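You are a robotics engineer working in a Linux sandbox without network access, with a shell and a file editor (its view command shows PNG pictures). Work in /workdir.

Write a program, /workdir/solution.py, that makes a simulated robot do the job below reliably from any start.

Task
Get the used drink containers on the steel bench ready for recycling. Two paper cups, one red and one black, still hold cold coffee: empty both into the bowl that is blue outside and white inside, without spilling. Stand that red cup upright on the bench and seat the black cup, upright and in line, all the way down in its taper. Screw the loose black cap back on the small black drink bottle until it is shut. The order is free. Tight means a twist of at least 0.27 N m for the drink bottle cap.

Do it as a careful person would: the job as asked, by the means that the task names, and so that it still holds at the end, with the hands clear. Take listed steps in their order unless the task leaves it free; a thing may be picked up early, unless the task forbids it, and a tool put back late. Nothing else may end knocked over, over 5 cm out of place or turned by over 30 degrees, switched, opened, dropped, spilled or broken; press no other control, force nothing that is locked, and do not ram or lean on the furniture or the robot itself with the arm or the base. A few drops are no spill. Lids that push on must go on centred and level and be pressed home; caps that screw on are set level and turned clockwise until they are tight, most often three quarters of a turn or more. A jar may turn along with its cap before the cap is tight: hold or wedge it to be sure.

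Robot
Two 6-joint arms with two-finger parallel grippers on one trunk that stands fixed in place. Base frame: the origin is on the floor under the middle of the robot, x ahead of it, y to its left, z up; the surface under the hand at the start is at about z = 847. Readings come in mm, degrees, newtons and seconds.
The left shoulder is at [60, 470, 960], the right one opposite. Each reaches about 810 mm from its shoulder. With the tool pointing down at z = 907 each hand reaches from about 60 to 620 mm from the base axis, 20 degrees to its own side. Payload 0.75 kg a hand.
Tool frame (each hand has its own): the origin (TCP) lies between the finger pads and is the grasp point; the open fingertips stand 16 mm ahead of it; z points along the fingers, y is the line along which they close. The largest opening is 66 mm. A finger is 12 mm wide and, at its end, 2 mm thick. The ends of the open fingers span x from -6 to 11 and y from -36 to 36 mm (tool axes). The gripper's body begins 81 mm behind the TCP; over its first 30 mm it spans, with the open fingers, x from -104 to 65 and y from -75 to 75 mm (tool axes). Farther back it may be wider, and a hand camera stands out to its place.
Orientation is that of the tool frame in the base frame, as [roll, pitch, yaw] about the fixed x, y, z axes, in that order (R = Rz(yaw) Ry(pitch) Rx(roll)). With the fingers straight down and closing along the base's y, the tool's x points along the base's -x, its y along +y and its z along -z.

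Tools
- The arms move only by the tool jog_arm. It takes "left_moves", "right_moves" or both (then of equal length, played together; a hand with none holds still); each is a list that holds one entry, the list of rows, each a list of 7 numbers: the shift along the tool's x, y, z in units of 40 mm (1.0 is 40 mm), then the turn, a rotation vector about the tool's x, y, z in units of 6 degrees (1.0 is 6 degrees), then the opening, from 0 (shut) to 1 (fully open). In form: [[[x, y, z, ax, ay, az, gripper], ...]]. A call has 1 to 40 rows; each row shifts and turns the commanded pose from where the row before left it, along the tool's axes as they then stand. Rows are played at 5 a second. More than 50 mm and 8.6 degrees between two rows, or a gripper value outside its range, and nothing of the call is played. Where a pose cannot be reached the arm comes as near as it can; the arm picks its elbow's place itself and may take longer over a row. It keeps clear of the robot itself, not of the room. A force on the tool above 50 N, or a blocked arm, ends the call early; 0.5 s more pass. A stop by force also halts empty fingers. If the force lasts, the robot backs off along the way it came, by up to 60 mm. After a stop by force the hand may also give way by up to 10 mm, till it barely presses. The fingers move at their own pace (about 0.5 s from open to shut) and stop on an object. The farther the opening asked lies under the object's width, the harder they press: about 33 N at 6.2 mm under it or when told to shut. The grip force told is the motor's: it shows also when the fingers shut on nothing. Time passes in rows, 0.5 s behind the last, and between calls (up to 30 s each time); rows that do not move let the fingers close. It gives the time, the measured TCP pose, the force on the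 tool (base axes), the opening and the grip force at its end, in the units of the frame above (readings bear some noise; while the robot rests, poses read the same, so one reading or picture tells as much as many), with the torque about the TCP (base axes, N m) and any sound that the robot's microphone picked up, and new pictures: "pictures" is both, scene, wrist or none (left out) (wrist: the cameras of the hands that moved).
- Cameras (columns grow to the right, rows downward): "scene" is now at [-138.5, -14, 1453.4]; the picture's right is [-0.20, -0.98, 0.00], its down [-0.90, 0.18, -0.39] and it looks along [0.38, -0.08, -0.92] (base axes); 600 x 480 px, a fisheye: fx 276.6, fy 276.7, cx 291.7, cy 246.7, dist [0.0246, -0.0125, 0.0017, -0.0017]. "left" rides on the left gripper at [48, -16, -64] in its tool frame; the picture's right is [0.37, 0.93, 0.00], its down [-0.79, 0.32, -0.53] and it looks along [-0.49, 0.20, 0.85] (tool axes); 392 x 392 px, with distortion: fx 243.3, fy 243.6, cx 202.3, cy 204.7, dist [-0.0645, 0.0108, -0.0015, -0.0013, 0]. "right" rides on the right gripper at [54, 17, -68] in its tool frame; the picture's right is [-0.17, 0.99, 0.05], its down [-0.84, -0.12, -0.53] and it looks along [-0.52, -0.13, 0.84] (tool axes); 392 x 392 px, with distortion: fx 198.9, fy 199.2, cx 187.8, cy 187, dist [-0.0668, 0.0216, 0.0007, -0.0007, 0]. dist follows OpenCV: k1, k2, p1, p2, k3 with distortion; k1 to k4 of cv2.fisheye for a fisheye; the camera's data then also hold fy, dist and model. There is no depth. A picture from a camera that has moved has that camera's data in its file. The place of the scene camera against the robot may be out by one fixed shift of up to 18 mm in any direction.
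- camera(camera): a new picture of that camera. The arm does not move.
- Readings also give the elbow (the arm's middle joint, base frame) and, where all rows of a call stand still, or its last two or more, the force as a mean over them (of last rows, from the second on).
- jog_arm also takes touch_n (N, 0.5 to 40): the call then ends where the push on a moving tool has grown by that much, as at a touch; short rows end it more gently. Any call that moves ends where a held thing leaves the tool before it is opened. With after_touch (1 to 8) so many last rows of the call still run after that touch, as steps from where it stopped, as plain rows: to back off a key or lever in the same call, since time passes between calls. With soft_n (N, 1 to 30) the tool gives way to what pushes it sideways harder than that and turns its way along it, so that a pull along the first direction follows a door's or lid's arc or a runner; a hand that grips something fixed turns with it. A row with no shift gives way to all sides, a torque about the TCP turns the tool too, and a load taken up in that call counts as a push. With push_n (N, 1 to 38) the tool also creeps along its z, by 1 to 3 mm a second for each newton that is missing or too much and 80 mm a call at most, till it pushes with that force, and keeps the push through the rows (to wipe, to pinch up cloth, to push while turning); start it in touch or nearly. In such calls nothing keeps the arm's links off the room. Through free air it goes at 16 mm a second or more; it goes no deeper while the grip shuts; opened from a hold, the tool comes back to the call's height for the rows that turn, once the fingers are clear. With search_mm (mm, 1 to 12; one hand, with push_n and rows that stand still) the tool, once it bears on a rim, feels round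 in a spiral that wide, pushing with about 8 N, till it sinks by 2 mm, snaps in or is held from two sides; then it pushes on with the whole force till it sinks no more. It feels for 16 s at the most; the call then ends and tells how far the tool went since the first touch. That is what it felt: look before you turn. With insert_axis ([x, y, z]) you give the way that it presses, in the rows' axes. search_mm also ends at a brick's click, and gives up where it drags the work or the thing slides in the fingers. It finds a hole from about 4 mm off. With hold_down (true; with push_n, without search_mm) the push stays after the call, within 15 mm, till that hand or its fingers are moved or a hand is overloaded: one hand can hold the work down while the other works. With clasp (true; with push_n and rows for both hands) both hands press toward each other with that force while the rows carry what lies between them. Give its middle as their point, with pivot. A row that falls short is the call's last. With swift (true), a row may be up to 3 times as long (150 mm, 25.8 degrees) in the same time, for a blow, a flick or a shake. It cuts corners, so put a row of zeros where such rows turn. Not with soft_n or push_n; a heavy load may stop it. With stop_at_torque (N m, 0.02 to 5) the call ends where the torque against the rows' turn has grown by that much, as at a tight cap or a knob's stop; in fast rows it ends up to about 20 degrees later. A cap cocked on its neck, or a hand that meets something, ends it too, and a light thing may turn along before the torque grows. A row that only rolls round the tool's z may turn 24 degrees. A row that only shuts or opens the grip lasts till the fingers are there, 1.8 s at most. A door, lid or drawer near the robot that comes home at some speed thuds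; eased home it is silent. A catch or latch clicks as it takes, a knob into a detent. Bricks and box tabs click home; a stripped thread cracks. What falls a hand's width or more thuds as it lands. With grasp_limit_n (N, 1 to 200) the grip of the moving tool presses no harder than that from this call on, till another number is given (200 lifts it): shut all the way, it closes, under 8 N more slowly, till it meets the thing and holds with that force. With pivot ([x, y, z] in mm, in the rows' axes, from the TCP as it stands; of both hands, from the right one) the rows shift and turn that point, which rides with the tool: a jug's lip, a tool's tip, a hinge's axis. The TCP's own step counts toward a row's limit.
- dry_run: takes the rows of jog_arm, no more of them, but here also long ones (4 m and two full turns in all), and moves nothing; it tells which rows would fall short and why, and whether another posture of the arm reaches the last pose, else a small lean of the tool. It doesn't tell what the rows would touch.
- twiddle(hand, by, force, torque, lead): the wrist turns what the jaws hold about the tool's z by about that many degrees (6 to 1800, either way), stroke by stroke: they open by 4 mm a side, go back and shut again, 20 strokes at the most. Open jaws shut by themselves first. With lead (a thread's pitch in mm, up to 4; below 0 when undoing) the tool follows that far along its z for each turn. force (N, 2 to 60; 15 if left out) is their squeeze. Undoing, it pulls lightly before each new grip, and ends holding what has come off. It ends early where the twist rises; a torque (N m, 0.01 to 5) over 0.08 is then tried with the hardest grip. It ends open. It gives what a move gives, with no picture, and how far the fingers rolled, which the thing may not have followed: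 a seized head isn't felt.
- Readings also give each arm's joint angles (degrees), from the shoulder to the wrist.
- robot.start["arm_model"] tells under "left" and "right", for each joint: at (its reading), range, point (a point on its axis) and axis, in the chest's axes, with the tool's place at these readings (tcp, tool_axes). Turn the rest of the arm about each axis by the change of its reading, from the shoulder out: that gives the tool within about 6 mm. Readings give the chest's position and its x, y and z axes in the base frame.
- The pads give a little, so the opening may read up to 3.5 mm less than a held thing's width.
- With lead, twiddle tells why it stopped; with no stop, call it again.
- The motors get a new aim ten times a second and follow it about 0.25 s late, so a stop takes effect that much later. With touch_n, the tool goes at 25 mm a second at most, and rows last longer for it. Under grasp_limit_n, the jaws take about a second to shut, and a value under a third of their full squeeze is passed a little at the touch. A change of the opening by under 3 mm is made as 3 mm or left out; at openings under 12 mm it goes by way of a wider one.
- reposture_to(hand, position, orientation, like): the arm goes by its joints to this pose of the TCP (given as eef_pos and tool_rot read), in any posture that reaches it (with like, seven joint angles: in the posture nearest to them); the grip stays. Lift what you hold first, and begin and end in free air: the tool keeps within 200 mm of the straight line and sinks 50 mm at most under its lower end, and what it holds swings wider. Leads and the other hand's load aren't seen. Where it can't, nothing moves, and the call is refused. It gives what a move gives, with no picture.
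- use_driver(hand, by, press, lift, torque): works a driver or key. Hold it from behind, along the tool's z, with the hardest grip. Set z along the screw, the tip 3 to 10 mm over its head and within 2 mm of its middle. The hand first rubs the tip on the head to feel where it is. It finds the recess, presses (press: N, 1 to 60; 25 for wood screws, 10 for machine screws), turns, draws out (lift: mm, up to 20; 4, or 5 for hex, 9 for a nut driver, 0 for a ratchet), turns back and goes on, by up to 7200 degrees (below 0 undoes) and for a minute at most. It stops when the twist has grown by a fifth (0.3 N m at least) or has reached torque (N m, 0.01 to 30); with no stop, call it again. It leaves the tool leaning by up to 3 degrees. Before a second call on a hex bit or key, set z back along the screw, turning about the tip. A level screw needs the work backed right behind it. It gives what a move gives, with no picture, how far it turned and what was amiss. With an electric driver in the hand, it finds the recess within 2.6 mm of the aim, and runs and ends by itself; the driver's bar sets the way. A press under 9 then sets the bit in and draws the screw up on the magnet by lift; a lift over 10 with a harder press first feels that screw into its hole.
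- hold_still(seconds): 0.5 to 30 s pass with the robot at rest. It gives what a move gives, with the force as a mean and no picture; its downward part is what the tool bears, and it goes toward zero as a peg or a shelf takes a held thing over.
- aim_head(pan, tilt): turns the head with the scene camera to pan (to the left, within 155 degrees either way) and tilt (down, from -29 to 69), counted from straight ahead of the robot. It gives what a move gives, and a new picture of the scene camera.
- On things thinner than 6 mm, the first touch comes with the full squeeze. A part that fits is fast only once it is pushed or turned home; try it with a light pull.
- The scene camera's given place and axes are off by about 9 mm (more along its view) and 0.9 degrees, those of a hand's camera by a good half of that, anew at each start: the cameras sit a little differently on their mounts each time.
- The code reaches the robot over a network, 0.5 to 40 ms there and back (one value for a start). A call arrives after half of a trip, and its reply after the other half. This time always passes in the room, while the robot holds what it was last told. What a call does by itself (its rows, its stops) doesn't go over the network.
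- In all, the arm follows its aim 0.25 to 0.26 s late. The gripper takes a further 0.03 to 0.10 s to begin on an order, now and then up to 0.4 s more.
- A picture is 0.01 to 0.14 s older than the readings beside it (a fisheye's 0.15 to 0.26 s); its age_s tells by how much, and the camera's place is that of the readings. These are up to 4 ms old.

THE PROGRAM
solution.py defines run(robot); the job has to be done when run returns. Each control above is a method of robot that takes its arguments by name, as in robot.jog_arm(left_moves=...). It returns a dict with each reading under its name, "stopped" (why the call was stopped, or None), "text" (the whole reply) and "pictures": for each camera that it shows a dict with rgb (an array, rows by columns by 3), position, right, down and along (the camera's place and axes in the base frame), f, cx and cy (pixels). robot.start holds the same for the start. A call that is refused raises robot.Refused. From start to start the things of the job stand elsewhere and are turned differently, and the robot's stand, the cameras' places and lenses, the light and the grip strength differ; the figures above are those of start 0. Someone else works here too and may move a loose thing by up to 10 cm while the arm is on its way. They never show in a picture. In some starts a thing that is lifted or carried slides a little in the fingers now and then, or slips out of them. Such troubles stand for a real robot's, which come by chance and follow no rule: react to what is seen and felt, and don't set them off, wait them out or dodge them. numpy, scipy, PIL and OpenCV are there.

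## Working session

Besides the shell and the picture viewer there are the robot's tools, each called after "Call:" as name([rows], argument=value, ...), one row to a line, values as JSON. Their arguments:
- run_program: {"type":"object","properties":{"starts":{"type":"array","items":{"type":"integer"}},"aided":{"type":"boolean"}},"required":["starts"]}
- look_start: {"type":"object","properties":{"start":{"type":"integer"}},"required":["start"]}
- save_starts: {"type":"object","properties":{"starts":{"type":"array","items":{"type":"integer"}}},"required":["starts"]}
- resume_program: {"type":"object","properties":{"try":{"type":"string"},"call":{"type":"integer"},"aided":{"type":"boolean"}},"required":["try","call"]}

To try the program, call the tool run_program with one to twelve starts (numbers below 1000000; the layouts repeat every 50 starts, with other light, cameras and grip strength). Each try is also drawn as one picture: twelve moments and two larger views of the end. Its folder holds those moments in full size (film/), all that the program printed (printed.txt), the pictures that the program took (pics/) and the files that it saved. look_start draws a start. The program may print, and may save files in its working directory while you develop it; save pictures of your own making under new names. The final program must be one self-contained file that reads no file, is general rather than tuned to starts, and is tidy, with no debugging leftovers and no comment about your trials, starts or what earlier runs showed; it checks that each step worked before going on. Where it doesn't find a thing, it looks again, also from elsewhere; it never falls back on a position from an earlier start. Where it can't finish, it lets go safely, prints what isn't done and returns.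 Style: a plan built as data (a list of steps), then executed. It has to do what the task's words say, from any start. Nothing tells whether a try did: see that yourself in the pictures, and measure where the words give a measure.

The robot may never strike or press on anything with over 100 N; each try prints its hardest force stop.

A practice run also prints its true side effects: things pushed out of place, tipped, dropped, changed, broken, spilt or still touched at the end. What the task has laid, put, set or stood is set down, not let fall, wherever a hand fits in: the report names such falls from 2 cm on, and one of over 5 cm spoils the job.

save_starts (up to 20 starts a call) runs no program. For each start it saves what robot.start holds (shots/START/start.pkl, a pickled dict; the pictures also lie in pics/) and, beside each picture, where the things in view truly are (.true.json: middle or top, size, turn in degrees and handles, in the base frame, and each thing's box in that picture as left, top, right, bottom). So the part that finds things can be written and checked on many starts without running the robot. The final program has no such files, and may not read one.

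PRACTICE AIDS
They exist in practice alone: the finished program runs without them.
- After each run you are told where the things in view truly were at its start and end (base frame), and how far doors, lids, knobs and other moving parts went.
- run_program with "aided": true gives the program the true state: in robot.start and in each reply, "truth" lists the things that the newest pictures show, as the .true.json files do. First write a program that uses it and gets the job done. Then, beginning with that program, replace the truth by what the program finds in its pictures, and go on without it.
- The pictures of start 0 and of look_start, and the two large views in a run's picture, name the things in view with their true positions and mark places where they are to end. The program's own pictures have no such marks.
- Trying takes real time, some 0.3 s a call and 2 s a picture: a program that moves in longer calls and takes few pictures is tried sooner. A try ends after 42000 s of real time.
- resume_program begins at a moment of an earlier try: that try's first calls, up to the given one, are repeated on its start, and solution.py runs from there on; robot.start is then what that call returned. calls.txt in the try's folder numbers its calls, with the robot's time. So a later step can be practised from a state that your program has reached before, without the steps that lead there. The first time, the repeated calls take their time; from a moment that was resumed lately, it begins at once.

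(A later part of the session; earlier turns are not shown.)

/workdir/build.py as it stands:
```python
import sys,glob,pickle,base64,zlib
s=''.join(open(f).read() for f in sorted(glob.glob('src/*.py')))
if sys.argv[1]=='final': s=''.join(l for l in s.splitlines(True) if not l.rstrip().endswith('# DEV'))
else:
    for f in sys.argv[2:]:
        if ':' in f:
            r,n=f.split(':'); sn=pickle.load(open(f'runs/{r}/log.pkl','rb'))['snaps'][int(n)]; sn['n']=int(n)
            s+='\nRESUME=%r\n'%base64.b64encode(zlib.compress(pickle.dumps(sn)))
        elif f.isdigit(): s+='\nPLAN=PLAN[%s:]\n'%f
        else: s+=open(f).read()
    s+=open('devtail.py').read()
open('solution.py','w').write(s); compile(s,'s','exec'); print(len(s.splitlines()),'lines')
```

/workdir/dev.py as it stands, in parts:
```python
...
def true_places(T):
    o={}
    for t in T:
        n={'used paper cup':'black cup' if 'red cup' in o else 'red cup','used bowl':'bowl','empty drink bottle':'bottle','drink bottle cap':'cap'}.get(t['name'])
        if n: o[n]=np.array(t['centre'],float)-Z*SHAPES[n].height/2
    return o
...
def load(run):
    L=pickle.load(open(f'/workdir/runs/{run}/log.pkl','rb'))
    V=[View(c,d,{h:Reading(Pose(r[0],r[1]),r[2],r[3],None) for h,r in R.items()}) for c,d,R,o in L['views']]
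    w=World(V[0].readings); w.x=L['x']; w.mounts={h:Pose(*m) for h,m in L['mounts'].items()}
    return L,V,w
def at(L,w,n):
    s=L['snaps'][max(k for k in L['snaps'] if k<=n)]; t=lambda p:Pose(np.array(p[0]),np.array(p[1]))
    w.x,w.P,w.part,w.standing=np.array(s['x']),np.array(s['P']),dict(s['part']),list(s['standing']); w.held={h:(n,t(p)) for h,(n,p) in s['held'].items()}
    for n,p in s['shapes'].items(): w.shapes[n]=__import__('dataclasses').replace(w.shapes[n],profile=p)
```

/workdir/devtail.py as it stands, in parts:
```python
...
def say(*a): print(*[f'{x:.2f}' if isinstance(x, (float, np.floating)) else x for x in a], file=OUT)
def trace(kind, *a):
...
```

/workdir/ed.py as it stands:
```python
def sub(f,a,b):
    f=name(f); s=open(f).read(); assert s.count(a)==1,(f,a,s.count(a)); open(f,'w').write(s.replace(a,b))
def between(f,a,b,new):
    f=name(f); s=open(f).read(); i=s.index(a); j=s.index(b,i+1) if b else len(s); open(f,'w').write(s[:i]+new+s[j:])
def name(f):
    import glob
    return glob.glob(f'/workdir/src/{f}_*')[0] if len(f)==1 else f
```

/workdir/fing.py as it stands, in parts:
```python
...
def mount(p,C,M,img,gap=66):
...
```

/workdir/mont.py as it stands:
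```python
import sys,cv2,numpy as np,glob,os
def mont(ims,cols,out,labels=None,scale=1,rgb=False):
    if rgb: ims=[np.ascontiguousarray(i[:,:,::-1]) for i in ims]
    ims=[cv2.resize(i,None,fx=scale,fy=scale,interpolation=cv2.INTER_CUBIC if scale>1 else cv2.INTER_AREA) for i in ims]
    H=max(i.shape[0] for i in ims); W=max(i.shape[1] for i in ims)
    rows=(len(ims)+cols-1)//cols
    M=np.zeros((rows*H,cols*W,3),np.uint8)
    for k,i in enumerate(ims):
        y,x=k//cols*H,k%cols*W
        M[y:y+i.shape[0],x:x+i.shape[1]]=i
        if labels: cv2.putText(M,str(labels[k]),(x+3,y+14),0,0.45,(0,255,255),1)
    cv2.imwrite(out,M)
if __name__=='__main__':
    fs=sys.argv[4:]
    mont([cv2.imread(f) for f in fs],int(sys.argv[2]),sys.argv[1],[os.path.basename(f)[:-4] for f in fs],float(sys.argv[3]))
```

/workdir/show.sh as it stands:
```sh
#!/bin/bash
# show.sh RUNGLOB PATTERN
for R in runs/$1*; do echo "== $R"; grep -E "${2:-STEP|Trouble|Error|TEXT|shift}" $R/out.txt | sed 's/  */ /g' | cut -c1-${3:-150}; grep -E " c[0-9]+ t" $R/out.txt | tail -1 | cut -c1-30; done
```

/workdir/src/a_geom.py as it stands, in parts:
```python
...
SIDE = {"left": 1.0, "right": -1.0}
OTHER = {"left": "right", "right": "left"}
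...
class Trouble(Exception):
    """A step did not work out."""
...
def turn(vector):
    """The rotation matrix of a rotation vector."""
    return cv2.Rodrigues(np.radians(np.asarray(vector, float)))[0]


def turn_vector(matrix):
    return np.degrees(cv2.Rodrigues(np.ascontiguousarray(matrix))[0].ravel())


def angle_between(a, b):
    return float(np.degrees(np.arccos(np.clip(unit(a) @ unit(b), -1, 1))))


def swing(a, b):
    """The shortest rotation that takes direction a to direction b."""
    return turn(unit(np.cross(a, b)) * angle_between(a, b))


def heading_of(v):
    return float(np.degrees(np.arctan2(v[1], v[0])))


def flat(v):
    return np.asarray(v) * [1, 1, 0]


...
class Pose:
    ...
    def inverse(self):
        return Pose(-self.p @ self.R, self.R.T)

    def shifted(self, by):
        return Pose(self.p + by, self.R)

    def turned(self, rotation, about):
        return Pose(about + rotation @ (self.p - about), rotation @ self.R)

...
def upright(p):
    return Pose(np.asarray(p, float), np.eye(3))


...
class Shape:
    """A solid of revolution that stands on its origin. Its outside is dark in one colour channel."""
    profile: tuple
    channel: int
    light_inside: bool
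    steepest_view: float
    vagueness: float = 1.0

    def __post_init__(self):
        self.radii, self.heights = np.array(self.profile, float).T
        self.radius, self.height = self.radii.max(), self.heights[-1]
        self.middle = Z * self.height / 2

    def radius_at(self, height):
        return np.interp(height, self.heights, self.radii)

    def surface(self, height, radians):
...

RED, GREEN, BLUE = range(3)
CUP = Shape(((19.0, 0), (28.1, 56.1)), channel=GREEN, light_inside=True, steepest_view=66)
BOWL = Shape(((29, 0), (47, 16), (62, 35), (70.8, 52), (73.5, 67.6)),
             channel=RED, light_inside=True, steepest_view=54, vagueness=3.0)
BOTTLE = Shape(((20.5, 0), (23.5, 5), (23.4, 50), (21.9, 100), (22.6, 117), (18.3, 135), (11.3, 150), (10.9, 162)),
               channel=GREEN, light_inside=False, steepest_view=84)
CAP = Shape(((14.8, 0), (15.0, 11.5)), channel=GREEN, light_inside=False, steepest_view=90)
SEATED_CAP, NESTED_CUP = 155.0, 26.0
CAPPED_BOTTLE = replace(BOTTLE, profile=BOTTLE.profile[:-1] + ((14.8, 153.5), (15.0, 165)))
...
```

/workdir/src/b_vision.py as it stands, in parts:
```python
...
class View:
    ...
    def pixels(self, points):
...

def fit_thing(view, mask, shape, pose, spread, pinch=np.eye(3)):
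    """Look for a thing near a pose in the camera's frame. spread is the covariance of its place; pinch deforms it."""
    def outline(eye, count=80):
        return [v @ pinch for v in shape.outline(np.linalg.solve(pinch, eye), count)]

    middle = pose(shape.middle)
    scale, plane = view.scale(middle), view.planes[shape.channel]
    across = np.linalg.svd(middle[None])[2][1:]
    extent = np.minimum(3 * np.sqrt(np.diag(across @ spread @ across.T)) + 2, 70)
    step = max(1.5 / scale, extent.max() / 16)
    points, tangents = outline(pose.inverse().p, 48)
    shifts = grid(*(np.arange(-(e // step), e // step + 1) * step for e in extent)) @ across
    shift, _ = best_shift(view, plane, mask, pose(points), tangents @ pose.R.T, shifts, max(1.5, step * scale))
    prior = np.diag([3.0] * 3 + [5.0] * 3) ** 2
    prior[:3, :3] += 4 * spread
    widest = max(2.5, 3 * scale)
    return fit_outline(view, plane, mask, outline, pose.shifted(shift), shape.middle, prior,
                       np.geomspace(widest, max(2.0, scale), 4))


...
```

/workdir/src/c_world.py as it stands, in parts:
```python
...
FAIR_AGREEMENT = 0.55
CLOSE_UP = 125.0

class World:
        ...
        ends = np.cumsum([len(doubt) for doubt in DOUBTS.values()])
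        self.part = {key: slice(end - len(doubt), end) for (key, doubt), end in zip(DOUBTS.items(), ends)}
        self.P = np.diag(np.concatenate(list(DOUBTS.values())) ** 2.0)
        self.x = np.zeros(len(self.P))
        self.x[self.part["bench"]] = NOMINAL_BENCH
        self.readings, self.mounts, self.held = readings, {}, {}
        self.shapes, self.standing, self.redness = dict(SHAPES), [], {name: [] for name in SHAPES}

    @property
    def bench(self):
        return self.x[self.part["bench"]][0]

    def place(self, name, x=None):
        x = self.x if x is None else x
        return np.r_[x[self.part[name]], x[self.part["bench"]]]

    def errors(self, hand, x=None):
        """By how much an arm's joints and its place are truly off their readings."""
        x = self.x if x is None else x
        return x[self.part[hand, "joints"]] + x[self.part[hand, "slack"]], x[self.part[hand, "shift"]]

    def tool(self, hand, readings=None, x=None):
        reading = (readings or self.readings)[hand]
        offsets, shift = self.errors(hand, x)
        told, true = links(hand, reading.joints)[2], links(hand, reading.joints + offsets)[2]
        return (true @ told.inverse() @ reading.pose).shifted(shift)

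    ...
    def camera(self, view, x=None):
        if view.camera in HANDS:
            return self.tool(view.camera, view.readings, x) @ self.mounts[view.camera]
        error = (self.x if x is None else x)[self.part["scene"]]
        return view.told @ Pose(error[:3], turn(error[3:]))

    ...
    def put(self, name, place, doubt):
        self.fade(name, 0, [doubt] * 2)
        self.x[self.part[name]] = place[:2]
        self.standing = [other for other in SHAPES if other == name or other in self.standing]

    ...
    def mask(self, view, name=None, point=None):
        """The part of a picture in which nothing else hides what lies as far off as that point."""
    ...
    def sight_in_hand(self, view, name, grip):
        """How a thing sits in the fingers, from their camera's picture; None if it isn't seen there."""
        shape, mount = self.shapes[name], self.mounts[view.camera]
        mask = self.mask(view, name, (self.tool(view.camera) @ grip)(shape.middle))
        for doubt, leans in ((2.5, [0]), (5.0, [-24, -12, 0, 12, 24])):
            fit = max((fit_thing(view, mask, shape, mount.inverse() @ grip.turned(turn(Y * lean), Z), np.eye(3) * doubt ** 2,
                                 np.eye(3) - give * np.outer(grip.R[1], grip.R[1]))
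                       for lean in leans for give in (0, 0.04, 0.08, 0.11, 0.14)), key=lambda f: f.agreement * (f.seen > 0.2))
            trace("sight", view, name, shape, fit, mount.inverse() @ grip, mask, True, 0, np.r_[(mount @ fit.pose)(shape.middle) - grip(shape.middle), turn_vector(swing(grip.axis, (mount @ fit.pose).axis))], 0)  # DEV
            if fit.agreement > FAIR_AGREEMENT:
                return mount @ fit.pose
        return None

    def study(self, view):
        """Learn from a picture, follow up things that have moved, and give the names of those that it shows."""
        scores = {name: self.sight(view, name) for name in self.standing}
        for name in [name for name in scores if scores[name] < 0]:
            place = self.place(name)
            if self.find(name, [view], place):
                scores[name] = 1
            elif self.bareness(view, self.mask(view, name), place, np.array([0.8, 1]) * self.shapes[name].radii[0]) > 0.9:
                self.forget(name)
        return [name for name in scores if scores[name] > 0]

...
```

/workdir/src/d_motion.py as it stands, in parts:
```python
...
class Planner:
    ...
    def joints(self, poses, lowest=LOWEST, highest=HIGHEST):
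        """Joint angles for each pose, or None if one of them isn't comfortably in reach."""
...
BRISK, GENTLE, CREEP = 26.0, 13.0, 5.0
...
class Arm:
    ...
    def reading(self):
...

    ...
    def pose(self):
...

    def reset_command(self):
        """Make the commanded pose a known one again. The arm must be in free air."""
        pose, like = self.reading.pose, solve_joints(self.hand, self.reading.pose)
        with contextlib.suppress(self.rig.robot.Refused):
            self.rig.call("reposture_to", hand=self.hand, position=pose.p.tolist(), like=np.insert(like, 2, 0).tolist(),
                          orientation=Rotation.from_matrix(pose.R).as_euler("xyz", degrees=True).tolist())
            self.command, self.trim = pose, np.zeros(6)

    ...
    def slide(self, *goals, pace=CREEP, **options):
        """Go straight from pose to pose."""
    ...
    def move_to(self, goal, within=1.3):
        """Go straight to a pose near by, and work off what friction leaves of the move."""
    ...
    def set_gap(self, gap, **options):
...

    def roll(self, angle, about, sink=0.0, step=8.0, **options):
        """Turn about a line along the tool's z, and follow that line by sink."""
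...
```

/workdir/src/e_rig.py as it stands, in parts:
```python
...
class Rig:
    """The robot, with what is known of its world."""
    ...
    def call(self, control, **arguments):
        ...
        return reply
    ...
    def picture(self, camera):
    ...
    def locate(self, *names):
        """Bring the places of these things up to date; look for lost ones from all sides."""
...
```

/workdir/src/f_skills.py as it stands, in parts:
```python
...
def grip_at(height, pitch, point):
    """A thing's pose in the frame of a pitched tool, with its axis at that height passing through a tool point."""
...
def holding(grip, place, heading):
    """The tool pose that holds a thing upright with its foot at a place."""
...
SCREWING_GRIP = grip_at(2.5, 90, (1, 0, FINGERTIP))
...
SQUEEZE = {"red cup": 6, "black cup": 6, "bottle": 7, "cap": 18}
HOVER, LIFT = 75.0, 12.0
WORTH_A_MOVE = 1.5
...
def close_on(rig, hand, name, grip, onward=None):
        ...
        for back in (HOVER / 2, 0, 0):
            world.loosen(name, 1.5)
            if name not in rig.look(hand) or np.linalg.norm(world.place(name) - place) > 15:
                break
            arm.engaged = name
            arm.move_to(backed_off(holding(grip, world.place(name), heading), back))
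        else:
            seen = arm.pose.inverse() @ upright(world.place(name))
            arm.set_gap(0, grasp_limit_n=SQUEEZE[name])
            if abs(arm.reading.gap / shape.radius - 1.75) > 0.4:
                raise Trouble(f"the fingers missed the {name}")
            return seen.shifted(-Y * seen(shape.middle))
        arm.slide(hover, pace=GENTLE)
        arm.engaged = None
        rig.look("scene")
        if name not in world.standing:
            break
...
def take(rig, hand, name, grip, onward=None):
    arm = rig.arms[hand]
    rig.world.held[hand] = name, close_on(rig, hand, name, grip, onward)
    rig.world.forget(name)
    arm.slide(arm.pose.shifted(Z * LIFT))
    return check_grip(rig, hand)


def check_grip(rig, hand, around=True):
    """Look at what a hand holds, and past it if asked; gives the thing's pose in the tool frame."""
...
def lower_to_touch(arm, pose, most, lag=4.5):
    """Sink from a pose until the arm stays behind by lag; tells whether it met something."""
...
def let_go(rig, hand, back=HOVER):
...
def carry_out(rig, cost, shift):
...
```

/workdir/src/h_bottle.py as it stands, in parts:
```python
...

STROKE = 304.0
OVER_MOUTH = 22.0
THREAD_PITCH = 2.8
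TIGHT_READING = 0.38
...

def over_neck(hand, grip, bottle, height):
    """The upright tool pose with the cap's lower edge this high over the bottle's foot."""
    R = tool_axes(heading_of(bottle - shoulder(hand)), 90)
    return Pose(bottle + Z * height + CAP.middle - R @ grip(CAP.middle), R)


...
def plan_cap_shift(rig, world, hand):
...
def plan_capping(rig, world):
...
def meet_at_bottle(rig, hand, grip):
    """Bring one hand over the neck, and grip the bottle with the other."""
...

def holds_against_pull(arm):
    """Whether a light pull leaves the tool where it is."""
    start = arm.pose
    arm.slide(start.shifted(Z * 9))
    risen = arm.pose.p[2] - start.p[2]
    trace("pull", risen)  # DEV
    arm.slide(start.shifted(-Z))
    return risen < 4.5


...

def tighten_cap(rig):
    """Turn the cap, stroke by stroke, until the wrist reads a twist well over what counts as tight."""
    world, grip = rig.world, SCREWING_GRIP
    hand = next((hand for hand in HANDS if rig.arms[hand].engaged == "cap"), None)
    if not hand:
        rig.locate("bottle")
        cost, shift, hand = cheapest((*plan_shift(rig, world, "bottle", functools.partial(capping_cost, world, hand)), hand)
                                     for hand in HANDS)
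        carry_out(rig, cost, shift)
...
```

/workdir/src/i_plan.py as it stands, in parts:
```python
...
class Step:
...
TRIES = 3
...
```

Call:
run_program(starts=[1,27,30,35], aided=true)

```text
start 1: the program ran to its end; ended at 173 s after 137 calls; force stops 0; side effects: litter bottle is still touched; litter bottle/cap is still touched; picture: runs/017_start1/film.png
truly, at the start (base frame, mm): used paper cup middle [411.0, -175.0, 876.0], turned -163.0 degrees; used bowl middle [578.0, -50.0, 881.0], turned -165.0 degrees; steel bench top top [612.0, 367.0, 847.0], turned -84.0 degrees; used paper cup middle [319.0, 200.0, 876.0], turned 97.0 degrees; empty drink bottle middle [544.0, -228.0, 928.0], turned -96.0 degrees; drink bottle cap middle [422.0, -254.0, 853.0], turned -54.0 degrees; pump bottle of dish soap pump middle [671.0, 601.0, 1006.0], slid to -0.0 (shut 0.0, open 13.0); used fork middle [490.0, 279.0, 858.0], turned -53.0 degrees; lid middle [668.0, 695.0, 1057.0], turned -84.0 degrees
truly, at the end (base frame, mm): used paper cup middle [411.0, -175.0, 876.0], turned -163.0 degrees; used bowl middle [578.0, -50.0, 881.0], turned -165.0 degrees; steel bench top top [612.0, 367.0, 847.0], turned -84.0 degrees; used paper cup middle [319.0, 200.0, 876.0], turned 97.0 degrees; empty drink bottle middle [358.0, -127.0, 929.0], turned 178.0 degrees; drink bottle cap middle [354.0, -127.0, 1019.0], turned -79.0 degrees; used fork middle [490.0, 279.0, 858.0], turned -53.0 degrees
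truly, parts that move: pump bottle of dish soap pump slides from 0 (shut) to 13 (open) mm: -0 at the start, -0 to -0 on the way, -0 at the end; steel bench drawer slides from 0 (shut) to 605 (open) mm: 0 at the start, 0 to 0 on the way, 0 at the end

start 27: the program ran to its end; ended at 171 s after 112 calls; force stops 0; side effects: litter bottle is still touched; litter bottle/cap is still touched; picture: runs/017_start27/film.png
truly, at the start (base frame, mm): used paper cup middle [321.0, 31.0, 875.0], turned -158.0 degrees; used bowl middle [476.0, 28.0, 880.0], turned -7.0 degrees; steel bench top top [635.0, 426.0, 846.0], turned -90.0 degrees; used paper cup middle [340.0, 132.0, 875.0], turned -178.0 degrees; empty drink bottle middle [452.0, -119.0, 927.0], turned 166.0 degrees; drink bottle cap middle [385.0, -168.0, 852.0], turned -129.0 degrees; used fork middle [461.0, 322.0, 857.0], turned -123.0 degrees; used teaspoon middle [548.0, 274.0, 853.0], turned -111.0 degrees
truly, at the end (base frame, mm): used paper cup middle [321.0, 31.0, 875.0], turned -158.0 degrees; used bowl middle [476.0, 28.0, 880.0], turned -7.0 degrees; steel bench top top [635.0, 426.0, 846.0], turned -90.0 degrees; used paper cup middle [340.0, 132.0, 875.0], turned -178.0 degrees; empty drink bottle middle [323.0, -70.0, 928.0], turned 71.0 degrees; drink bottle cap middle [321.0, -69.0, 1019.0], turned 15.0 degrees; used teaspoon middle [548.0, 274.0, 853.0], turned -111.0 degrees; used fork middle [461.0, 322.0, 857.0], turned -123.0 degrees

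start 30: the program ran to its end; ended at 184 s after 127 calls; force stops 0; side effects: litter bottle is still touched; litter bottle/cap is still touched; picture: runs/017_start30/film.png
truly, at the start (base frame, mm): used paper cup middle [377.0, 59.0, 881.0], turned 110.0 degrees; used bowl middle [505.0, 46.0, 886.0], turned 161.0 degrees; steel bench top top [630.0, 439.0, 852.0], turned -90.0 degrees; used paper cup middle [360.0, 213.0, 881.0], turned 168.0 degrees; empty drink bottle middle [536.0, -213.0, 933.0], turned 174.0 degrees; drink bottle cap middle [379.0, -160.0, 858.0], turned -58.0 degrees
truly, at the end (base frame, mm): used paper cup middle [377.0, 59.0, 881.0], turned 110.0 degrees; used bowl middle [505.0, 46.0, 886.0], turned 161.0 degrees; steel bench top top [630.0, 439.0, 852.0], turned -90.0 degrees; used paper cup middle [360.0, 213.0, 881.0], turned 168.0 degrees; empty drink bottle middle [316.0, -84.0, 933.0], turned 94.0 degrees; drink bottle cap middle [315.0, -82.0, 1023.0], turned 84.0 degrees
truly, parts that move: dryer start button slides from 0 (shut) to 4 (open) mm: -0 at the start, -0 to -0 on the way, -0 at the end

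start 35: the program ran to its end; ended at 178 s after 128 calls; force stops 0; side effects: litter bottle broken; litter bottle is still touched; litter bottle/cap is still touched; picture: runs/017_start35/film.png
truly, at the start (base frame, mm): used paper cup middle [284.0, 48.0, 877.0], turned -81.0 degrees; used bowl middle [442.0, -62.0, 882.0], turned -67.0 degrees; steel bench top top [620.0, 395.0, 848.0], turned -92.0 degrees; used paper cup middle [376.0, 280.0, 877.0], turned 179.0 degrees; empty drink bottle middle [568.0, -153.0, 929.0], turned -87.0 degrees; drink bottle cap middle [356.0, -178.0, 854.0], turned -127.0 degrees; used fork middle [520.0, 327.0, 859.0], turned -115.0 degrees
truly, at the end (base frame, mm): used paper cup middle [284.0, 48.0, 877.0], turned -81.0 degrees; used bowl middle [442.0, -62.0, 882.0], turned -67.0 degrees; steel bench top top [620.0, 395.0, 848.0], turned -92.0 degrees; used paper cup middle [376.0, 280.0, 877.0], turned 179.0 degrees; empty drink bottle middle [301.0, -59.0, 930.0], turned -159.0 degrees; drink bottle cap middle [299.0, -56.0, 1020.0], turned -90.0 degrees; used fork middle [520.0, 327.0, 859.0], turned -115.0 degrees
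truly, parts that move: steel bench drawer slides from 0 (shut) to 605 (open) mm: 0 at the start, 0 to 0 on the way, 0 at the end; dryer start button slides from 0 (shut) to 4 (open) mm: -0 at the start, -0 to -0 on the way, -0 at the end
```

```bash
cd /workdir; ./show.sh 017 "STEP|Trouble|Error|heard|over 0 6" 140; for r in runs/017*; do grep -E "limit_n': (7|9|11|13|15)" $r/out.txt | sed 's/.*gap//' | tr '\n' ';'; echo; done
```

```text
== runs/017_start1
STEP 107 probing right
 over 0 6 v43 TRUE cap-bottle [-4.0 0.0 90.0] yaw 177.0 -79.0 tilt 1 0 est err [-4.9 1.2 -2.2]
  c137 t173 w200/15  l 2r {'gr
== runs/017_start27
STEP 88 probing right
 over 0 6 v36 TRUE cap-bottle [-2.0 1.0 92.0] yaw 72.0 15.0 tilt 0 1 est err [-18.1 -2.6 -2.7]
  c112 t171 w197/21  l 2r {'gr
== runs/017_start30
STEP 90 probing right
 over 0 6 v36 TRUE cap-bottle [ 0.0 4.0 90.0] yaw 94.0 84.0 tilt 0 1 est err [-9.8 9.9 0.7]
  c127 t184 w216/29  l 2r {'gr
== runs/017_start35
STEP 102 probing right
 over 0 6 v36 TRUE cap-bottle [-2.0 3.0 91.0] yaw -159.0 -90.0 tilt 1 0 est err [0.1 8.6 1.5]
 c127 t177 w209/27 l 2r {'grasp_limit_n': 13} z932.4 F [ 0.7 -13.7 -0.2] gap 38.40 11.80 TEXT heard: crack
  c128 t178 w210/27  l 2r {'gr
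 48.30 4.40  ; 46.80 4.90  ; 46.20 8.00  ; 46.20 9.00  ; 45.90 12.50  ; 45.90 12.50  ;
 44.60 5.00  ; 45.60 5.80  ; 45.60 6.10  ; 44.30 9.50  ; 43.70 11.40  ; 43.20 14.30  ;
 46.10 5.30  ; 46.80 5.50  ; 45.70 7.30  ; 45.20 9.20  ; 44.50 11.20  ; 43.90 14.30  ;
 45.50 5.00  ; 43.70 4.10  ; 41.90 7.20  ; 40.90 8.60  ; 38.40 11.80  TEXT heard: crack; 35.20 15.00  ;
```

```bash
cd /workdir; python3 - <<'E'
import pickle
for r,a,b,h in (('016_start8',372,395,'right'),('015_start20',140,190,'left')):
    L=pickle.load(open(f'runs/{r}/log.pkl','rb'))
    print([(x[h+'_finger_gap'],x[h+'_finger_force'])+(('CRACK',) if 'crack' in x['text'] else ()) for c,_,x in L['calls'] if a<x.get('clock',0)<b][::1 if h=='right' else 6])
E
cat > exp_tail.py <<'E'

def run(robot):
    rig=Rig(robot); world=rig.world; H=rig.arms['left']; hd=heading_of(H.pose.axis); p=world.place('bottle')
    for z,pitch in ((88,7),(104,7),(116,7),(126,7),(70,15),(50,25),(30,35),(14,40)):
        H.set_gap(66); g=grip_at(z,pitch,(3,0,2))
        try: H.move_to(holding(g,p,hd))
        except Trouble: continue
        o=[]
        for f in (4,6,8,9.5):
            H.set_gap(0,grasp_limit_n=f); r=DEVS['calls'][-1][2]; o.append((r['left_finger_force'],r['left_finger_gap']))
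        say('HEIGHT',z,o,H.reading.joints)
    for f in (11,13,15,18,22,26): H.set_gap(0,grasp_limit_n=f)
E
python3 build.py dev exp_tail.py 017_start35:102
```

```text
[(42.3, 18.7), (42.3, 19.3), (40.6, 21.6), (40.6, 21.4), (40.5, 21.9), (40.5, 21.4), (40.5, 21.7), (40.5, 22.1), (40.5, 21.8), (40.5, 21.6), (40.5, 20.8), (40.5, 21.6), (40.5, 21.3), (40.5, 21.3), (40.5, 21.6), (40.5, 21.2), (40.5, 21.2), (40.5, 21.4), (40.5, 21.3), (39.0, 24.6, 'CRACK'), (38.9, 24.4), (38.9, 24.4), (38.9, 24.2), (38.9, 24.0), (38.9, 23.8)]
[(43.8, 18.6), (41.9, 21.3), (41.9, 21.1), (41.9, 21.3), (41.3, 19.5), (41.3, 20.0)]
1753 lines
```

Call:
resume_program(try="017_start35", call=102, aided=true)

```text
start 35: the program ran to its end; ended at 254 s after 72 calls; force stops 0; side effects: litter bottle broken; litter bottle is still touched; litter bottle/cap is still touched; picture: runs/018_start35/film.png
truly, at the start (base frame, mm): used paper cup middle [284.0, 48.0, 877.0], turned -81.0 degrees; used bowl middle [442.0, -62.0, 882.0], turned -67.0 degrees; steel bench top top [620.0, 395.0, 848.0], turned -92.0 degrees; used paper cup middle [376.0, 280.0, 877.0], turned 179.0 degrees; empty drink bottle middle [568.0, -153.0, 929.0], turned -87.0 degrees; drink bottle cap middle [356.0, -178.0, 854.0], turned -127.0 degrees; used fork middle [520.0, 327.0, 859.0], turned -115.0 degrees
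truly, at the end (base frame, mm): used paper cup middle [284.0, 48.0, 877.0], turned -81.0 degrees; used bowl middle [442.0, -62.0, 882.0], turned -67.0 degrees; steel bench top top [620.0, 395.0, 848.0], turned -92.0 degrees; used paper cup middle [376.0, 280.0, 877.0], turned 179.0 degrees; empty drink bottle middle [301.0, -61.0, 929.0], turned -160.0 degrees; drink bottle cap middle [299.0, -55.0, 1036.0], turned -90.0 degrees; used fork middle [520.0, 327.0, 859.0], turned -115.0 degrees
truly, parts that move: steel bench drawer slides from 0 (shut) to 605 (open) mm: 0 at the start, 0 to 0 on the way, 0 at the end
```

```bash
cd /workdir && ./show.sh 018 "HEIGHT|Trouble|Error|heard|limit_n': (11|13|15|18|22|26)" 140
```

```text
== runs/018_start35
HEIGHT 88 [(9.7, 42.8), (6.1, 42.6), (6.5, 42.6), (7.3, 41.6)] [ 85.1 40.7 88.0 -97.3 68.1 126.7]
HEIGHT 104 [(3.9, 43.9), (3.8, 43.9), (5.2, 43.2), (6.8, 42.1)] [ 85.3 38.7 88.3 -96.3 67.8 124.3]
HEIGHT 116 [(2.9, 44.4), (4.1, 43.7), (5.8, 43.0), (8.2, 42.1)] [ 85.3 37.1 87.6 -95.5 67.4 123.0]
HEIGHT 126 [(3.1, 44.2), (5.8, 42.3), (6.0, 42.3), (6.9, 41.4)] [ 85.2 36.3 87.6 -95.5 67.4 121.4]
HEIGHT 70 [(0.0, 42.1), (4.2, 42.8), (5.4, 42.1), (7.1, 41.4)] [ 84.6 39.8 87.6 -89.9 62.5 123.1]
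HEIGHT 50 [(4.6, 42.1), (4.6, 42.3), (6.1, 42.1), (7.1, 41.2)] [ 83.2 39.1 85.6 -79.5 56.9 114.9]
HEIGHT 30 [(3.4, 43.7), (5.2, 41.9), (6.0, 41.9), (7.4, 41.2)] [ 81.2 39.3 83.3 -67.1 52.0 104.9]
HEIGHT 14 [(3.7, 61.9), (6.1, 61.9), (6.6, 61.9), (9.4, 61.9)] [ 80.1 39.8 81.8 -61.4 50.3 100.5]
 c169 t249 w239/1 l 2r {'grasp_limit_n': 11} z865.9 F [-8.5 12.5 22.9] gap 61.90 10.00 
 c170 t250 w240/1 l 2r {'grasp_limit_n': 13} z865.9 F [-7.7 10.9 21.4] gap 61.90 13.60 
 c171 t251 w241/1 l 2r {'grasp_limit_n': 15} z865.9 F [-7.1 11.0 22.8] gap 61.90 13.00 
 c172 t252 w242/1 l 2r {'grasp_limit_n': 18} z865.8 F [-5.5 10.9 22.2] gap 58.90 13.20 
 c173 t253 w243/1 l 2r {'grasp_limit_n': 22} z865.9 F [-4.6 12.3 22.7] gap 48.80 13.00 
 c174 t254 w245/1 l 2r {'grasp_limit_n': 26} z865.9 F [-4.3 4.1 19.1] gap 42.10 23.50 
  c174 t254 w245/1  l 2r {'gra
```

```bash
cd /workdir && cat > exp_tail.py <<'E'

def run(robot):
    rig=Rig(robot); world=rig.world; H=rig.arms['left']
    for g in (42,41,40,39.5,39,38.5,38,37.5,37,36.5,36,35,34):
        H.set_gap(47,grasp_limit_n=18); H.set_gap(g); a=DEVS['calls'][-1][2]; r=rig.call('hold_still',seconds=2)
        say('GAP',g,[(x['left_finger_force'],x['left_finger_gap'],'crack' in x['text']) for x in (a,r)])
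E
python3 build.py dev exp_tail.py 017_start35:102
```

```text
1747 lines
```

Call:
resume_program(try="017_start35", call=102, aided=true)

```text
start 35: the program ran to its end; ended at 226 s after 39 calls; force stops 0; side effects: litter bottle broken; litter bottle is still touched; litter bottle/cap is still touched; picture: runs/019_start35/film.png
truly, at the start (base frame, mm): used paper cup middle [284.0, 48.0, 877.0], turned -81.0 degrees; used bowl middle [442.0, -62.0, 882.0], turned -67.0 degrees; steel bench top top [620.0, 395.0, 848.0], turned -92.0 degrees; used paper cup middle [376.0, 280.0, 877.0], turned 179.0 degrees; empty drink bottle middle [568.0, -153.0, 929.0], turned -87.0 degrees; drink bottle cap middle [356.0, -178.0, 854.0], turned -127.0 degrees; used fork middle [520.0, 327.0, 859.0], turned -115.0 degrees
truly, at the end (base frame, mm): used paper cup middle [284.0, 48.0, 877.0], turned -81.0 degrees; used bowl middle [442.0, -62.0, 882.0], turned -67.0 degrees; steel bench top top [620.0, 395.0, 848.0], turned -92.0 degrees; used paper cup middle [376.0, 280.0, 877.0], turned 179.0 degrees; empty drink bottle middle [301.0, -59.0, 929.0], turned -160.0 degrees; drink bottle cap middle [299.0, -55.0, 1036.0], turned -90.0 degrees; used fork middle [520.0, 327.0, 859.0], turned -115.0 degrees
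```

```bash
cd /workdir && ./show.sh 019 "GAP|Trouble|Error" 140; grep -h "limit_n': 6}" runs/016*/out.txt runs/007*/out.txt | sed 's/.*gap//' | tr '\n' ';'; python3 - <<'E'
from dev import *
ims=[];lab=[]
for s in (1,27,30,35):
    L,V,w=load(f'017_start{s}')
    for k,(dx,h) in enumerate(((0,22),(45,15),(28,15),(18,15),(24,6))):
        i=len(V)-12+2*k
        px=V[i].pixels(w.mounts[V[i].camera].inverse()([dx,0,18+h]))
        ims.append(cv2.resize(cv2.getRectSubPix(V[i].data['rgb'],(120,120),px.tolist()),(240,240),interpolation=cv2.INTER_CUBIC)); lab.append(f'{s} {i} {dx},{h}')
mont(ims,5,'tmp/a.png',lab,rgb=True)
E
```

```text
== runs/019_start35
GAP 42 [(5.0, 43.0, False), (5.2, 43.0, False)]
GAP 41 [(5.8, 42.1, False), (5.3, 42.1, False)]
GAP 40 [(7.7, 41.4, False), (7.3, 41.4, False)]
GAP 39.50 [(7.9, 41.2, False), (6.9, 41.2, False)]
GAP 39 [(8.1, 40.7, False), (7.9, 40.7, False)]
GAP 38.50 [(8.0, 40.0, False), (8.3, 40.0, False)]
GAP 38 [(8.2, 39.6, False), (8.2, 39.3, True)]
GAP 37.50 [(9.3, 38.9, False), (8.5, 38.9, False)]
GAP 37 [(9.5, 38.4, False), (9.0, 38.4, False)]
GAP 36.50 [(9.5, 38.0, False), (9.2, 38.0, False)]
GAP 36 [(9.4, 38.0, False), (9.3, 38.0, False)]
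GAP 35 [(11.4, 37.5, False), (9.9, 36.8, False)]
GAP 34 [(10.0, 36.1, False), (10.2, 36.1, False)]
  c141 t226 w86/0 hold_still r
 47.10 3.00  ; 48.00 4.70  ; 47.50 5.10  ; 46.40 3.40  ; 49.00 6.80  ; 46.90 4.30  ; 46.50 2.80  ; 45.90 5.30  ;
```

View /workdir/tmp/a.png

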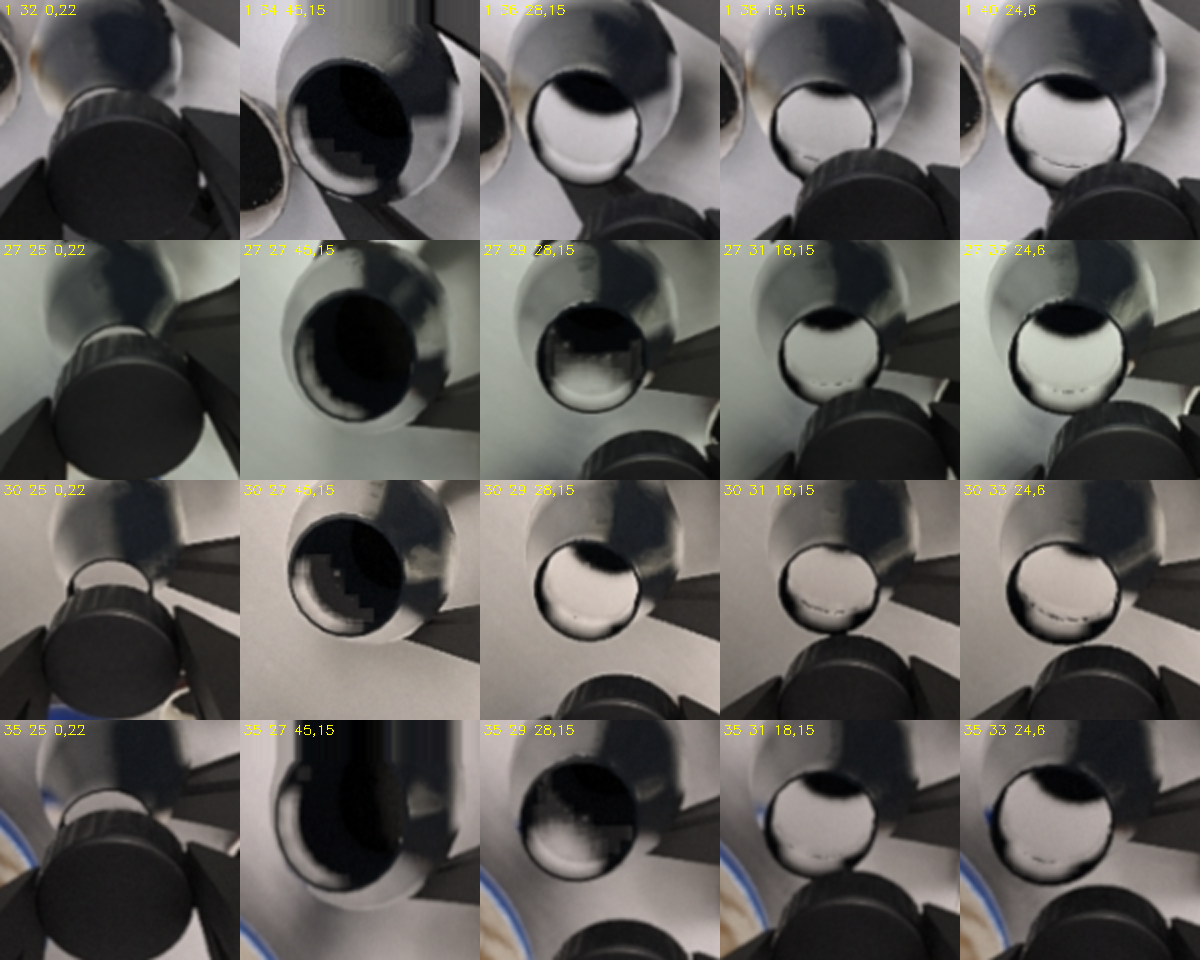

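```bash
cd /workdir; python3 - <<'E'
from dev import *
for rad in (11.0,11.4,11.8):
  M=Shape(((rad,0),(rad,0.5)),GREEN,False,90); A=[]
  for s in (1,27,30,35):
    L,V,w=load(f'017_start{s}'); at(L,w,999); hand='right'; grip=w.held[hand][1]
    TR={a['v']:x['truth'] for c,a,x in L['calls'] if c=='camera'}
    if rad==11: print(s,'grip',grip(CAP.middle),angle_between(grip.axis,-Z))
    for k in (1,2,3,4):
        i=len(V)-12+2*k; v=V[i]; cam=w.camera(v); p=w.place('bottle')+Z*162
        f=fit_thing(v,w.mask(v,'bottle',p),M,cam.inverse()@upright(p),np.eye(3)*9)
        T=true_places(TR[i+1]); est=(w.tool(hand,v.readings)@grip)(CAP.middle)-cam(f.pose.p)
        e=est-(T['cap']+CAP.middle-T['bottle']-Z*162); A.append(e)
        if rad==11.4: print(s,k,f'{f.agreement:.2f} {f.seen:.2f}',e,cam(f.pose.p)-p)
  print(rad,np.mean(A,0),np.std(A,0))
E
```

```text
1 grip [ 1.8 -0.1 11.9] 0.9760657836333528
27 grip [ 1.6 -0.0 11.6] 1.4201505372702168
30 grip [ 1.8  0.2 10.3] 3.258302452278322
35 grip [ 2.7  0.1 11.6] 4.297031127653403
11.0 [-0.0  0.1 -2.8] [0.8 0.6 2.4]
1 1 0.97 0.79 [-2.9 -0.8 -0.8] [4.3 0.5 2.8]
1 2 0.90 0.65 [-1.2 -0.1 -2.1] [ 3.0 -0.0  5.0]
1 3 0.96 0.57 [-1.6  0.3 -1.8] [ 3.0 -0.2  4.8]
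1 4 0.98 0.65 [-1.1  0.4 -2.2] [ 3.1 -0.1  4.3]
27 1 0.90 0.88 [-0.9 -0.3  1.2] [ 2.6  0.1 -0.1]
27 2 1.00 0.84 [ 0.2 -0.1 -0.1] [2.2 0.5 2.1]
27 3 1.00 0.60 [ 0.6  0.2 -2.4] [ 1.5 -0.0  3.6]
27 4 0.91 0.69 [-0.6  0.1  0.9] [2.6 0.4 1.2]
30 1 0.97 0.94 [-1.5 -0.6  1.0] [ 1.2 -2.8  1.8]
30 2 0.96 0.86 [-1.3 -1.1  1.3] [ 1.7 -2.5  2.0]
30 3 0.95 0.70 [ 0.2 -0.7 -1.6] [ 0.3 -2.8  4.1]
30 4 0.94 0.85 [-0.9 -1.0 -1.6] [ 1.0 -2.1  4.1]
35 1 0.82 0.76 [-1.3  0.2  6.5] [ 4.5 -3.0 -4.8]
35 2 0.99 0.88 [ 0.1 -0.1  2.4] [ 3.6 -2.5 -0.3]
35 3 0.91 0.70 [-0.3  0.1  2.6] [ 3.8 -2.1 -1.0]
35 4 0.96 0.88 [ 0.5  0.5 -0.4] [ 2.7 -2.4  2.0]
11.4 [-0.8 -0.2  0.2] [0.9 0.5 2.3]
11.8 [-1.4 -0.5  2.9] [0.9 0.5 1.9]
```

```bash
cd /workdir && python3 - <<'E'
from ed import *
sub('b','def fit_thing(view, mask, shape, pose, spread, pinch=np.eye(3)):\n    """Look for a thing near a pose in the camera\'s frame. spread is the covariance of its place; pinch deforms it."""',
'''def fit_thing(view, mask, shape, pose, spread, pinch=np.eye(3), play=1.0):
    """Look for a thing near a pose in the camera's frame.

    spread is the covariance of its place, pinch deforms it, and play scales how freely the fit may shift and lean.
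    """''')
sub('b','prior = np.diag([3.0] * 3 + [5.0] * 3) ** 2','prior = np.diag([3.0 * play] * 3 + [5.0 * play] * 3) ** 2')
sub('a','SEATED_CAP, NESTED_CUP','MOUTH = replace(CAP, profile=((11.25, 0), (11.25, 0.5)))\nSEATED_CAP, NESTED_CUP')
between('c','        for doubt, leans in','    def study','''        best = FAIR_AGREEMENT, None
        for doubt, play, leans, favour in ((0.4, 0.3, [0], 0.15), (2.5, 1.0, [0], 0.0), (5.0, 1.0, [-24, -12, 12, 24], -0.1)):
            for lean, give in itertools.product(leans, shape.gives):
                pose, pinch = mount.inverse() @ grip.turned(turn(Y * lean), Z), np.eye(3) - give * np.outer(grip.R[1], grip.R[1])
                fit = fit_thing(view, mask, shape, pose, np.eye(3) * doubt ** 2, pinch, play)
                if fit.seen > 0.2 and fit.agreement > max(FAIR_AGREEMENT, best[0] - favour):
                    best = fit.agreement + favour, mount @ fit.pose
                    chosen = fit, doubt  # DEV
            if best[0] > 0.88:
                break
        trace("sight", view, name, shape, chosen[0], mount.inverse() @ grip, mask, True, 0, np.r_[best[1](shape.middle) - grip(shape.middle), turn_vector(swing(grip.axis, best[1].axis))], -chosen[1]) if best[1] else trace("UNSEEN in hand", name)  # DEV
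        return best[1]

    def sight_mouth(self, view, near):
        """The place of the bottle whose open mouth a hand's camera sees from above; None if it doesn't."""
        camera, expected = self.camera(view), near + Z * BOTTLE.height
        fit = fit_thing(view, self.mask(view, "bottle", expected), MOUTH, camera.inverse() @ upright(expected), np.eye(3) * 9)
        miss = camera(fit.pose.p) - expected
        trace("sight", view, "mouth", MOUTH, fit, camera.inverse() @ upright(expected), None, True, 0, miss, 0)  # DEV
        return near + flat(miss) if fit.agreement > 0.7 and fit.seen > 0.4 and abs(miss[2]) < 12 else None

''')
sub('c','CLOSE_UP = 125.0','CLOSE_UP = 115.0')
sub('a','    vagueness: float = 1.0\n','    vagueness: float = 1.0\n    gives: tuple = (0.0,)\n')
sub('a','light_inside=True, steepest_view=66)','light_inside=True, steepest_view=66, gives=THIN_WALLED)')
sub('a','light_inside=False, steepest_view=84)','light_inside=False, steepest_view=84, gives=THIN_WALLED)')
sub('a','RED, GREEN, BLUE = range(3)\n','RED, GREEN, BLUE = range(3)\nTHIN_WALLED = (0.0, 0.04, 0.08, 0.11, 0.14)\n')
sub('f','HOVER, LIFT','NARROWEST = {"red cup": 44.5, "black cup": 44.5, "bottle": 40.0, "cap": 0.0}\nHOVER, LIFT')
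sub('f','arm.set_gap(0, grasp_limit_n=SQUEEZE[name])','arm.set_gap(NARROWEST[name], grasp_limit_n=SQUEEZE[name])')
between('h','def holds_against_pull','def tighten_cap','''def aim_at_mouth(rig, hand):
    """Look at the bottle's mouth past the cap, and bring the cap right over it."""
    world, arm = rig.world, rig.arms[hand]
    grip = check_grip(rig, hand, around=False)
    if angle_between(grip.axis, -Z) > 12:
        raise Trouble("the cap sits askew in the fingers")
    places = []
    for aside in (30, 24, 36, 20):
        over = over_neck(hand, grip, world.place("bottle"), BOTTLE.height + 12)
        arm.slide(over.shifted(-aside * over.R[:, 0]), pace=GENTLE)
        place = world.sight_mouth(rig.picture(hand), world.place("bottle"))
        if place is None:
            continue
        for earlier in places:
            if np.linalg.norm(place - earlier) < 2.5:
                over = over_neck(hand, grip, (place + earlier) / 2, BOTTLE.height + 7)
                arm.move_to(over, within=0.9)
                return over
        places.append(place)
    raise Trouble("the bottle's mouth can't be seen")


def start_cap(rig):
    """Set the cap level on the neck, and turn it until the thread has drawn it in."""
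    world = rig.world
    rig.locate("bottle", "cap")
    cost, capping = plan_capping(rig, world)
    carry_out(rig, cost, capping and capping.bottle)
    hand = capping.hand
    rig.locate("bottle", "cap")
    carry_out(rig, *plan_cap_shift(rig, world, hand))
    meet_at_bottle(rig, hand, take(rig, hand, "cap", SCREWING_GRIP))
    trace("step", "seating", hand)  # DEV
    seat_cap(rig, hand)


def seat_cap(rig, hand):
    world, arm = rig.world, rig.arms[hand]
    for _ in range(4):
        over = aim_at_mouth(rig, hand)
        grip = world.held[hand][1]
        trace("over", rig)  # DEV
        lower_to_touch(arm, over, 15, lag=6)
        trace("edge", (arm.pose @ grip).p[2] - world.bench, rig)  # DEV
        jammed = arm.roll(WRIST_END - arm.wound, grip(CAP.middle), THREAD_PITCH, stop_at_torque=0.15)
        sunk = world.bench + BOTTLE.height - (arm.pose @ grip).p[2]
        trace("turned", sunk, rig)  # DEV
        if not jammed and 2 < sunk < 14:
            del world.held[hand]
            world.put("bottle", (arm.pose @ grip).p, 2.0)
            world.shapes["bottle"] = CAPPED_BOTTLE
            return
        arm.roll(-20 - arm.wound, grip(CAP.middle), -THREAD_PITCH)
        arm.slide(arm.pose.shifted(Z * (sunk + 12)))
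    raise Trouble("the cap doesn't find the bottle's thread")


''')
between('h','    arm = rig.arms[hand]\n    for squeeze',None,'''    arm, holder = rig.arms[hand], rig.arms[OTHER[hand]]
    holder.set_gap(NARROWEST["bottle"], grasp_limit_n=16)
    centre = flat(world.place("bottle")) + Z * (arm.pose.p[2] - 1.5)
    for squeeze in (18, 22, 28, 34):
        arm.set_gap(2 * CAP.radius + 14)
        arm.roll(-WRIST_END - arm.wound, np.zeros(3))
        arm.move_to(Pose(centre, swing(arm.pose.axis, -Z) @ arm.pose.R))
        arm.set_gap(0, grasp_limit_n=squeeze)
        trace("regrip", rig)  # DEV
        if abs(arm.reading.gap - 2 * CAP.radius) > 4:
            raise Trouble("the fingers missed the cap")
        if arm.roll(2 * WRIST_END - 40, np.zeros(3), THREAD_PITCH + 5, step=7, stop_at_torque=0.09):
            for _ in range(20):
                trace("twist", arm.wound, arm.reading.twist, holder.reading.gap, rig)  # DEV
                if arm.reading.twist > TIGHT_READING:
                    let_go(rig, hand, back=35)
                    let_go(rig, holder.hand)
                    return
                arm.roll(3, np.zeros(3), 0.5)
    raise Trouble("the cap doesn't get tight")
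''')
between('h','STROKE = 304','\n\ndef over_neck','WRIST_END = 155.0\nOVER_MOUTH = 22.0\nTHREAD_PITCH = 2.8\nTIGHT_READING = 0.36\n')
sub('d','''    def reset_command''','''    @property
    def wound(self):
        """How far the last joint is turned, clockwise as seen along the fingers."""
        return -SIDE[self.hand] * self.reading.joints[5]

    def reset_command''')
E
cat > exp_tail.py <<'E'

PLAN=[Step('seat',seat_cap,('right',),()),Step('tighten',tighten_cap,(),('seat',))]; TRIES=1
E
python3 build.py dev exp_tail.py 017_start35:102
```

```text
1778 lines
```

Call:
resume_program(try="017_start35", call=102, aided=true)

```text
start 35: the program ran to its end; ended at 221 s after 43 calls; force stops 0; side effects: none; picture: runs/020_start35/film.png
truly, at the start (base frame, mm): used paper cup middle [284.0, 48.0, 877.0], turned -81.0 degrees; used bowl middle [442.0, -62.0, 882.0], turned -67.0 degrees; steel bench top top [620.0, 395.0, 848.0], turned -92.0 degrees; used paper cup middle [376.0, 280.0, 877.0], turned 179.0 degrees; empty drink bottle middle [568.0, -153.0, 929.0], turned -87.0 degrees; drink bottle cap middle [356.0, -178.0, 854.0], turned -127.0 degrees; used fork middle [520.0, 327.0, 859.0], turned -115.0 degrees
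truly, at the end (base frame, mm): used paper cup middle [284.0, 48.0, 877.0], turned -81.0 degrees; used bowl middle [442.0, -62.0, 882.0], turned -67.0 degrees; steel bench top top [620.0, 395.0, 848.0], turned -92.0 degrees; used paper cup middle [376.0, 280.0, 877.0], turned 179.0 degrees; empty drink bottle middle [301.0, -59.0, 929.0], turned -161.0 degrees; used fork middle [520.0, 327.0, 859.0], turned -115.0 degrees; drink bottle cap middle [301.0, -59.0, 1007.0], turned -92.0 degrees
All steps are done.
```

```bash
cd /workdir && ./show.sh 020 "STEP|Trouble|Error|TEXT|mouth|over|edge|turned|regrip|twist|UNSEEN" 200 | sed 's/est err.*//; s/TRUE cap-bottle//; s/\.0\b//g'
```

```text
== runs/020_start35
STEP 102 seat
 sight v1 right mouth ag 0.97 seen 0.86 chi 0 [ 3.3 -2.6 0.7] 
 sight v2 right mouth ag 0.97 seen 0.88 chi 0 [ 3.1 -3.1 1.7] 
 over v3  [ 0 -1 93] yaw -159 -89 tilt 1 1 
 edge 157.76 v4  [ 0 -1 82] yaw -159 -90 tilt 0 1 
 turned 5.87 v5  [ 0 0 80] yaw -159 114 tilt 0 1 
STEP 124 tighten
 regrip v6  [ 0 0 80] yaw -159 114 tilt 0 0 
 c134 t203 w62/0 r 39r {'stop_at_torque': 0.09} z1016.4 F [-3 -3.7 -0.6] gap 29.40 15.90 stopped in row 31 (right hand): the torque grew by the amount asked; the commanded pose is now the measured o
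 twist 51.80 -0.13 41.20 v7  [ 0 1 79] yaw -161 -92 tilt 1 1 
 twist 52.90 0.38 41.20 v8  [ 0 1 79] yaw -161 -93 tilt 1 1 
  c145 t221 w79/1 reposture_to
```

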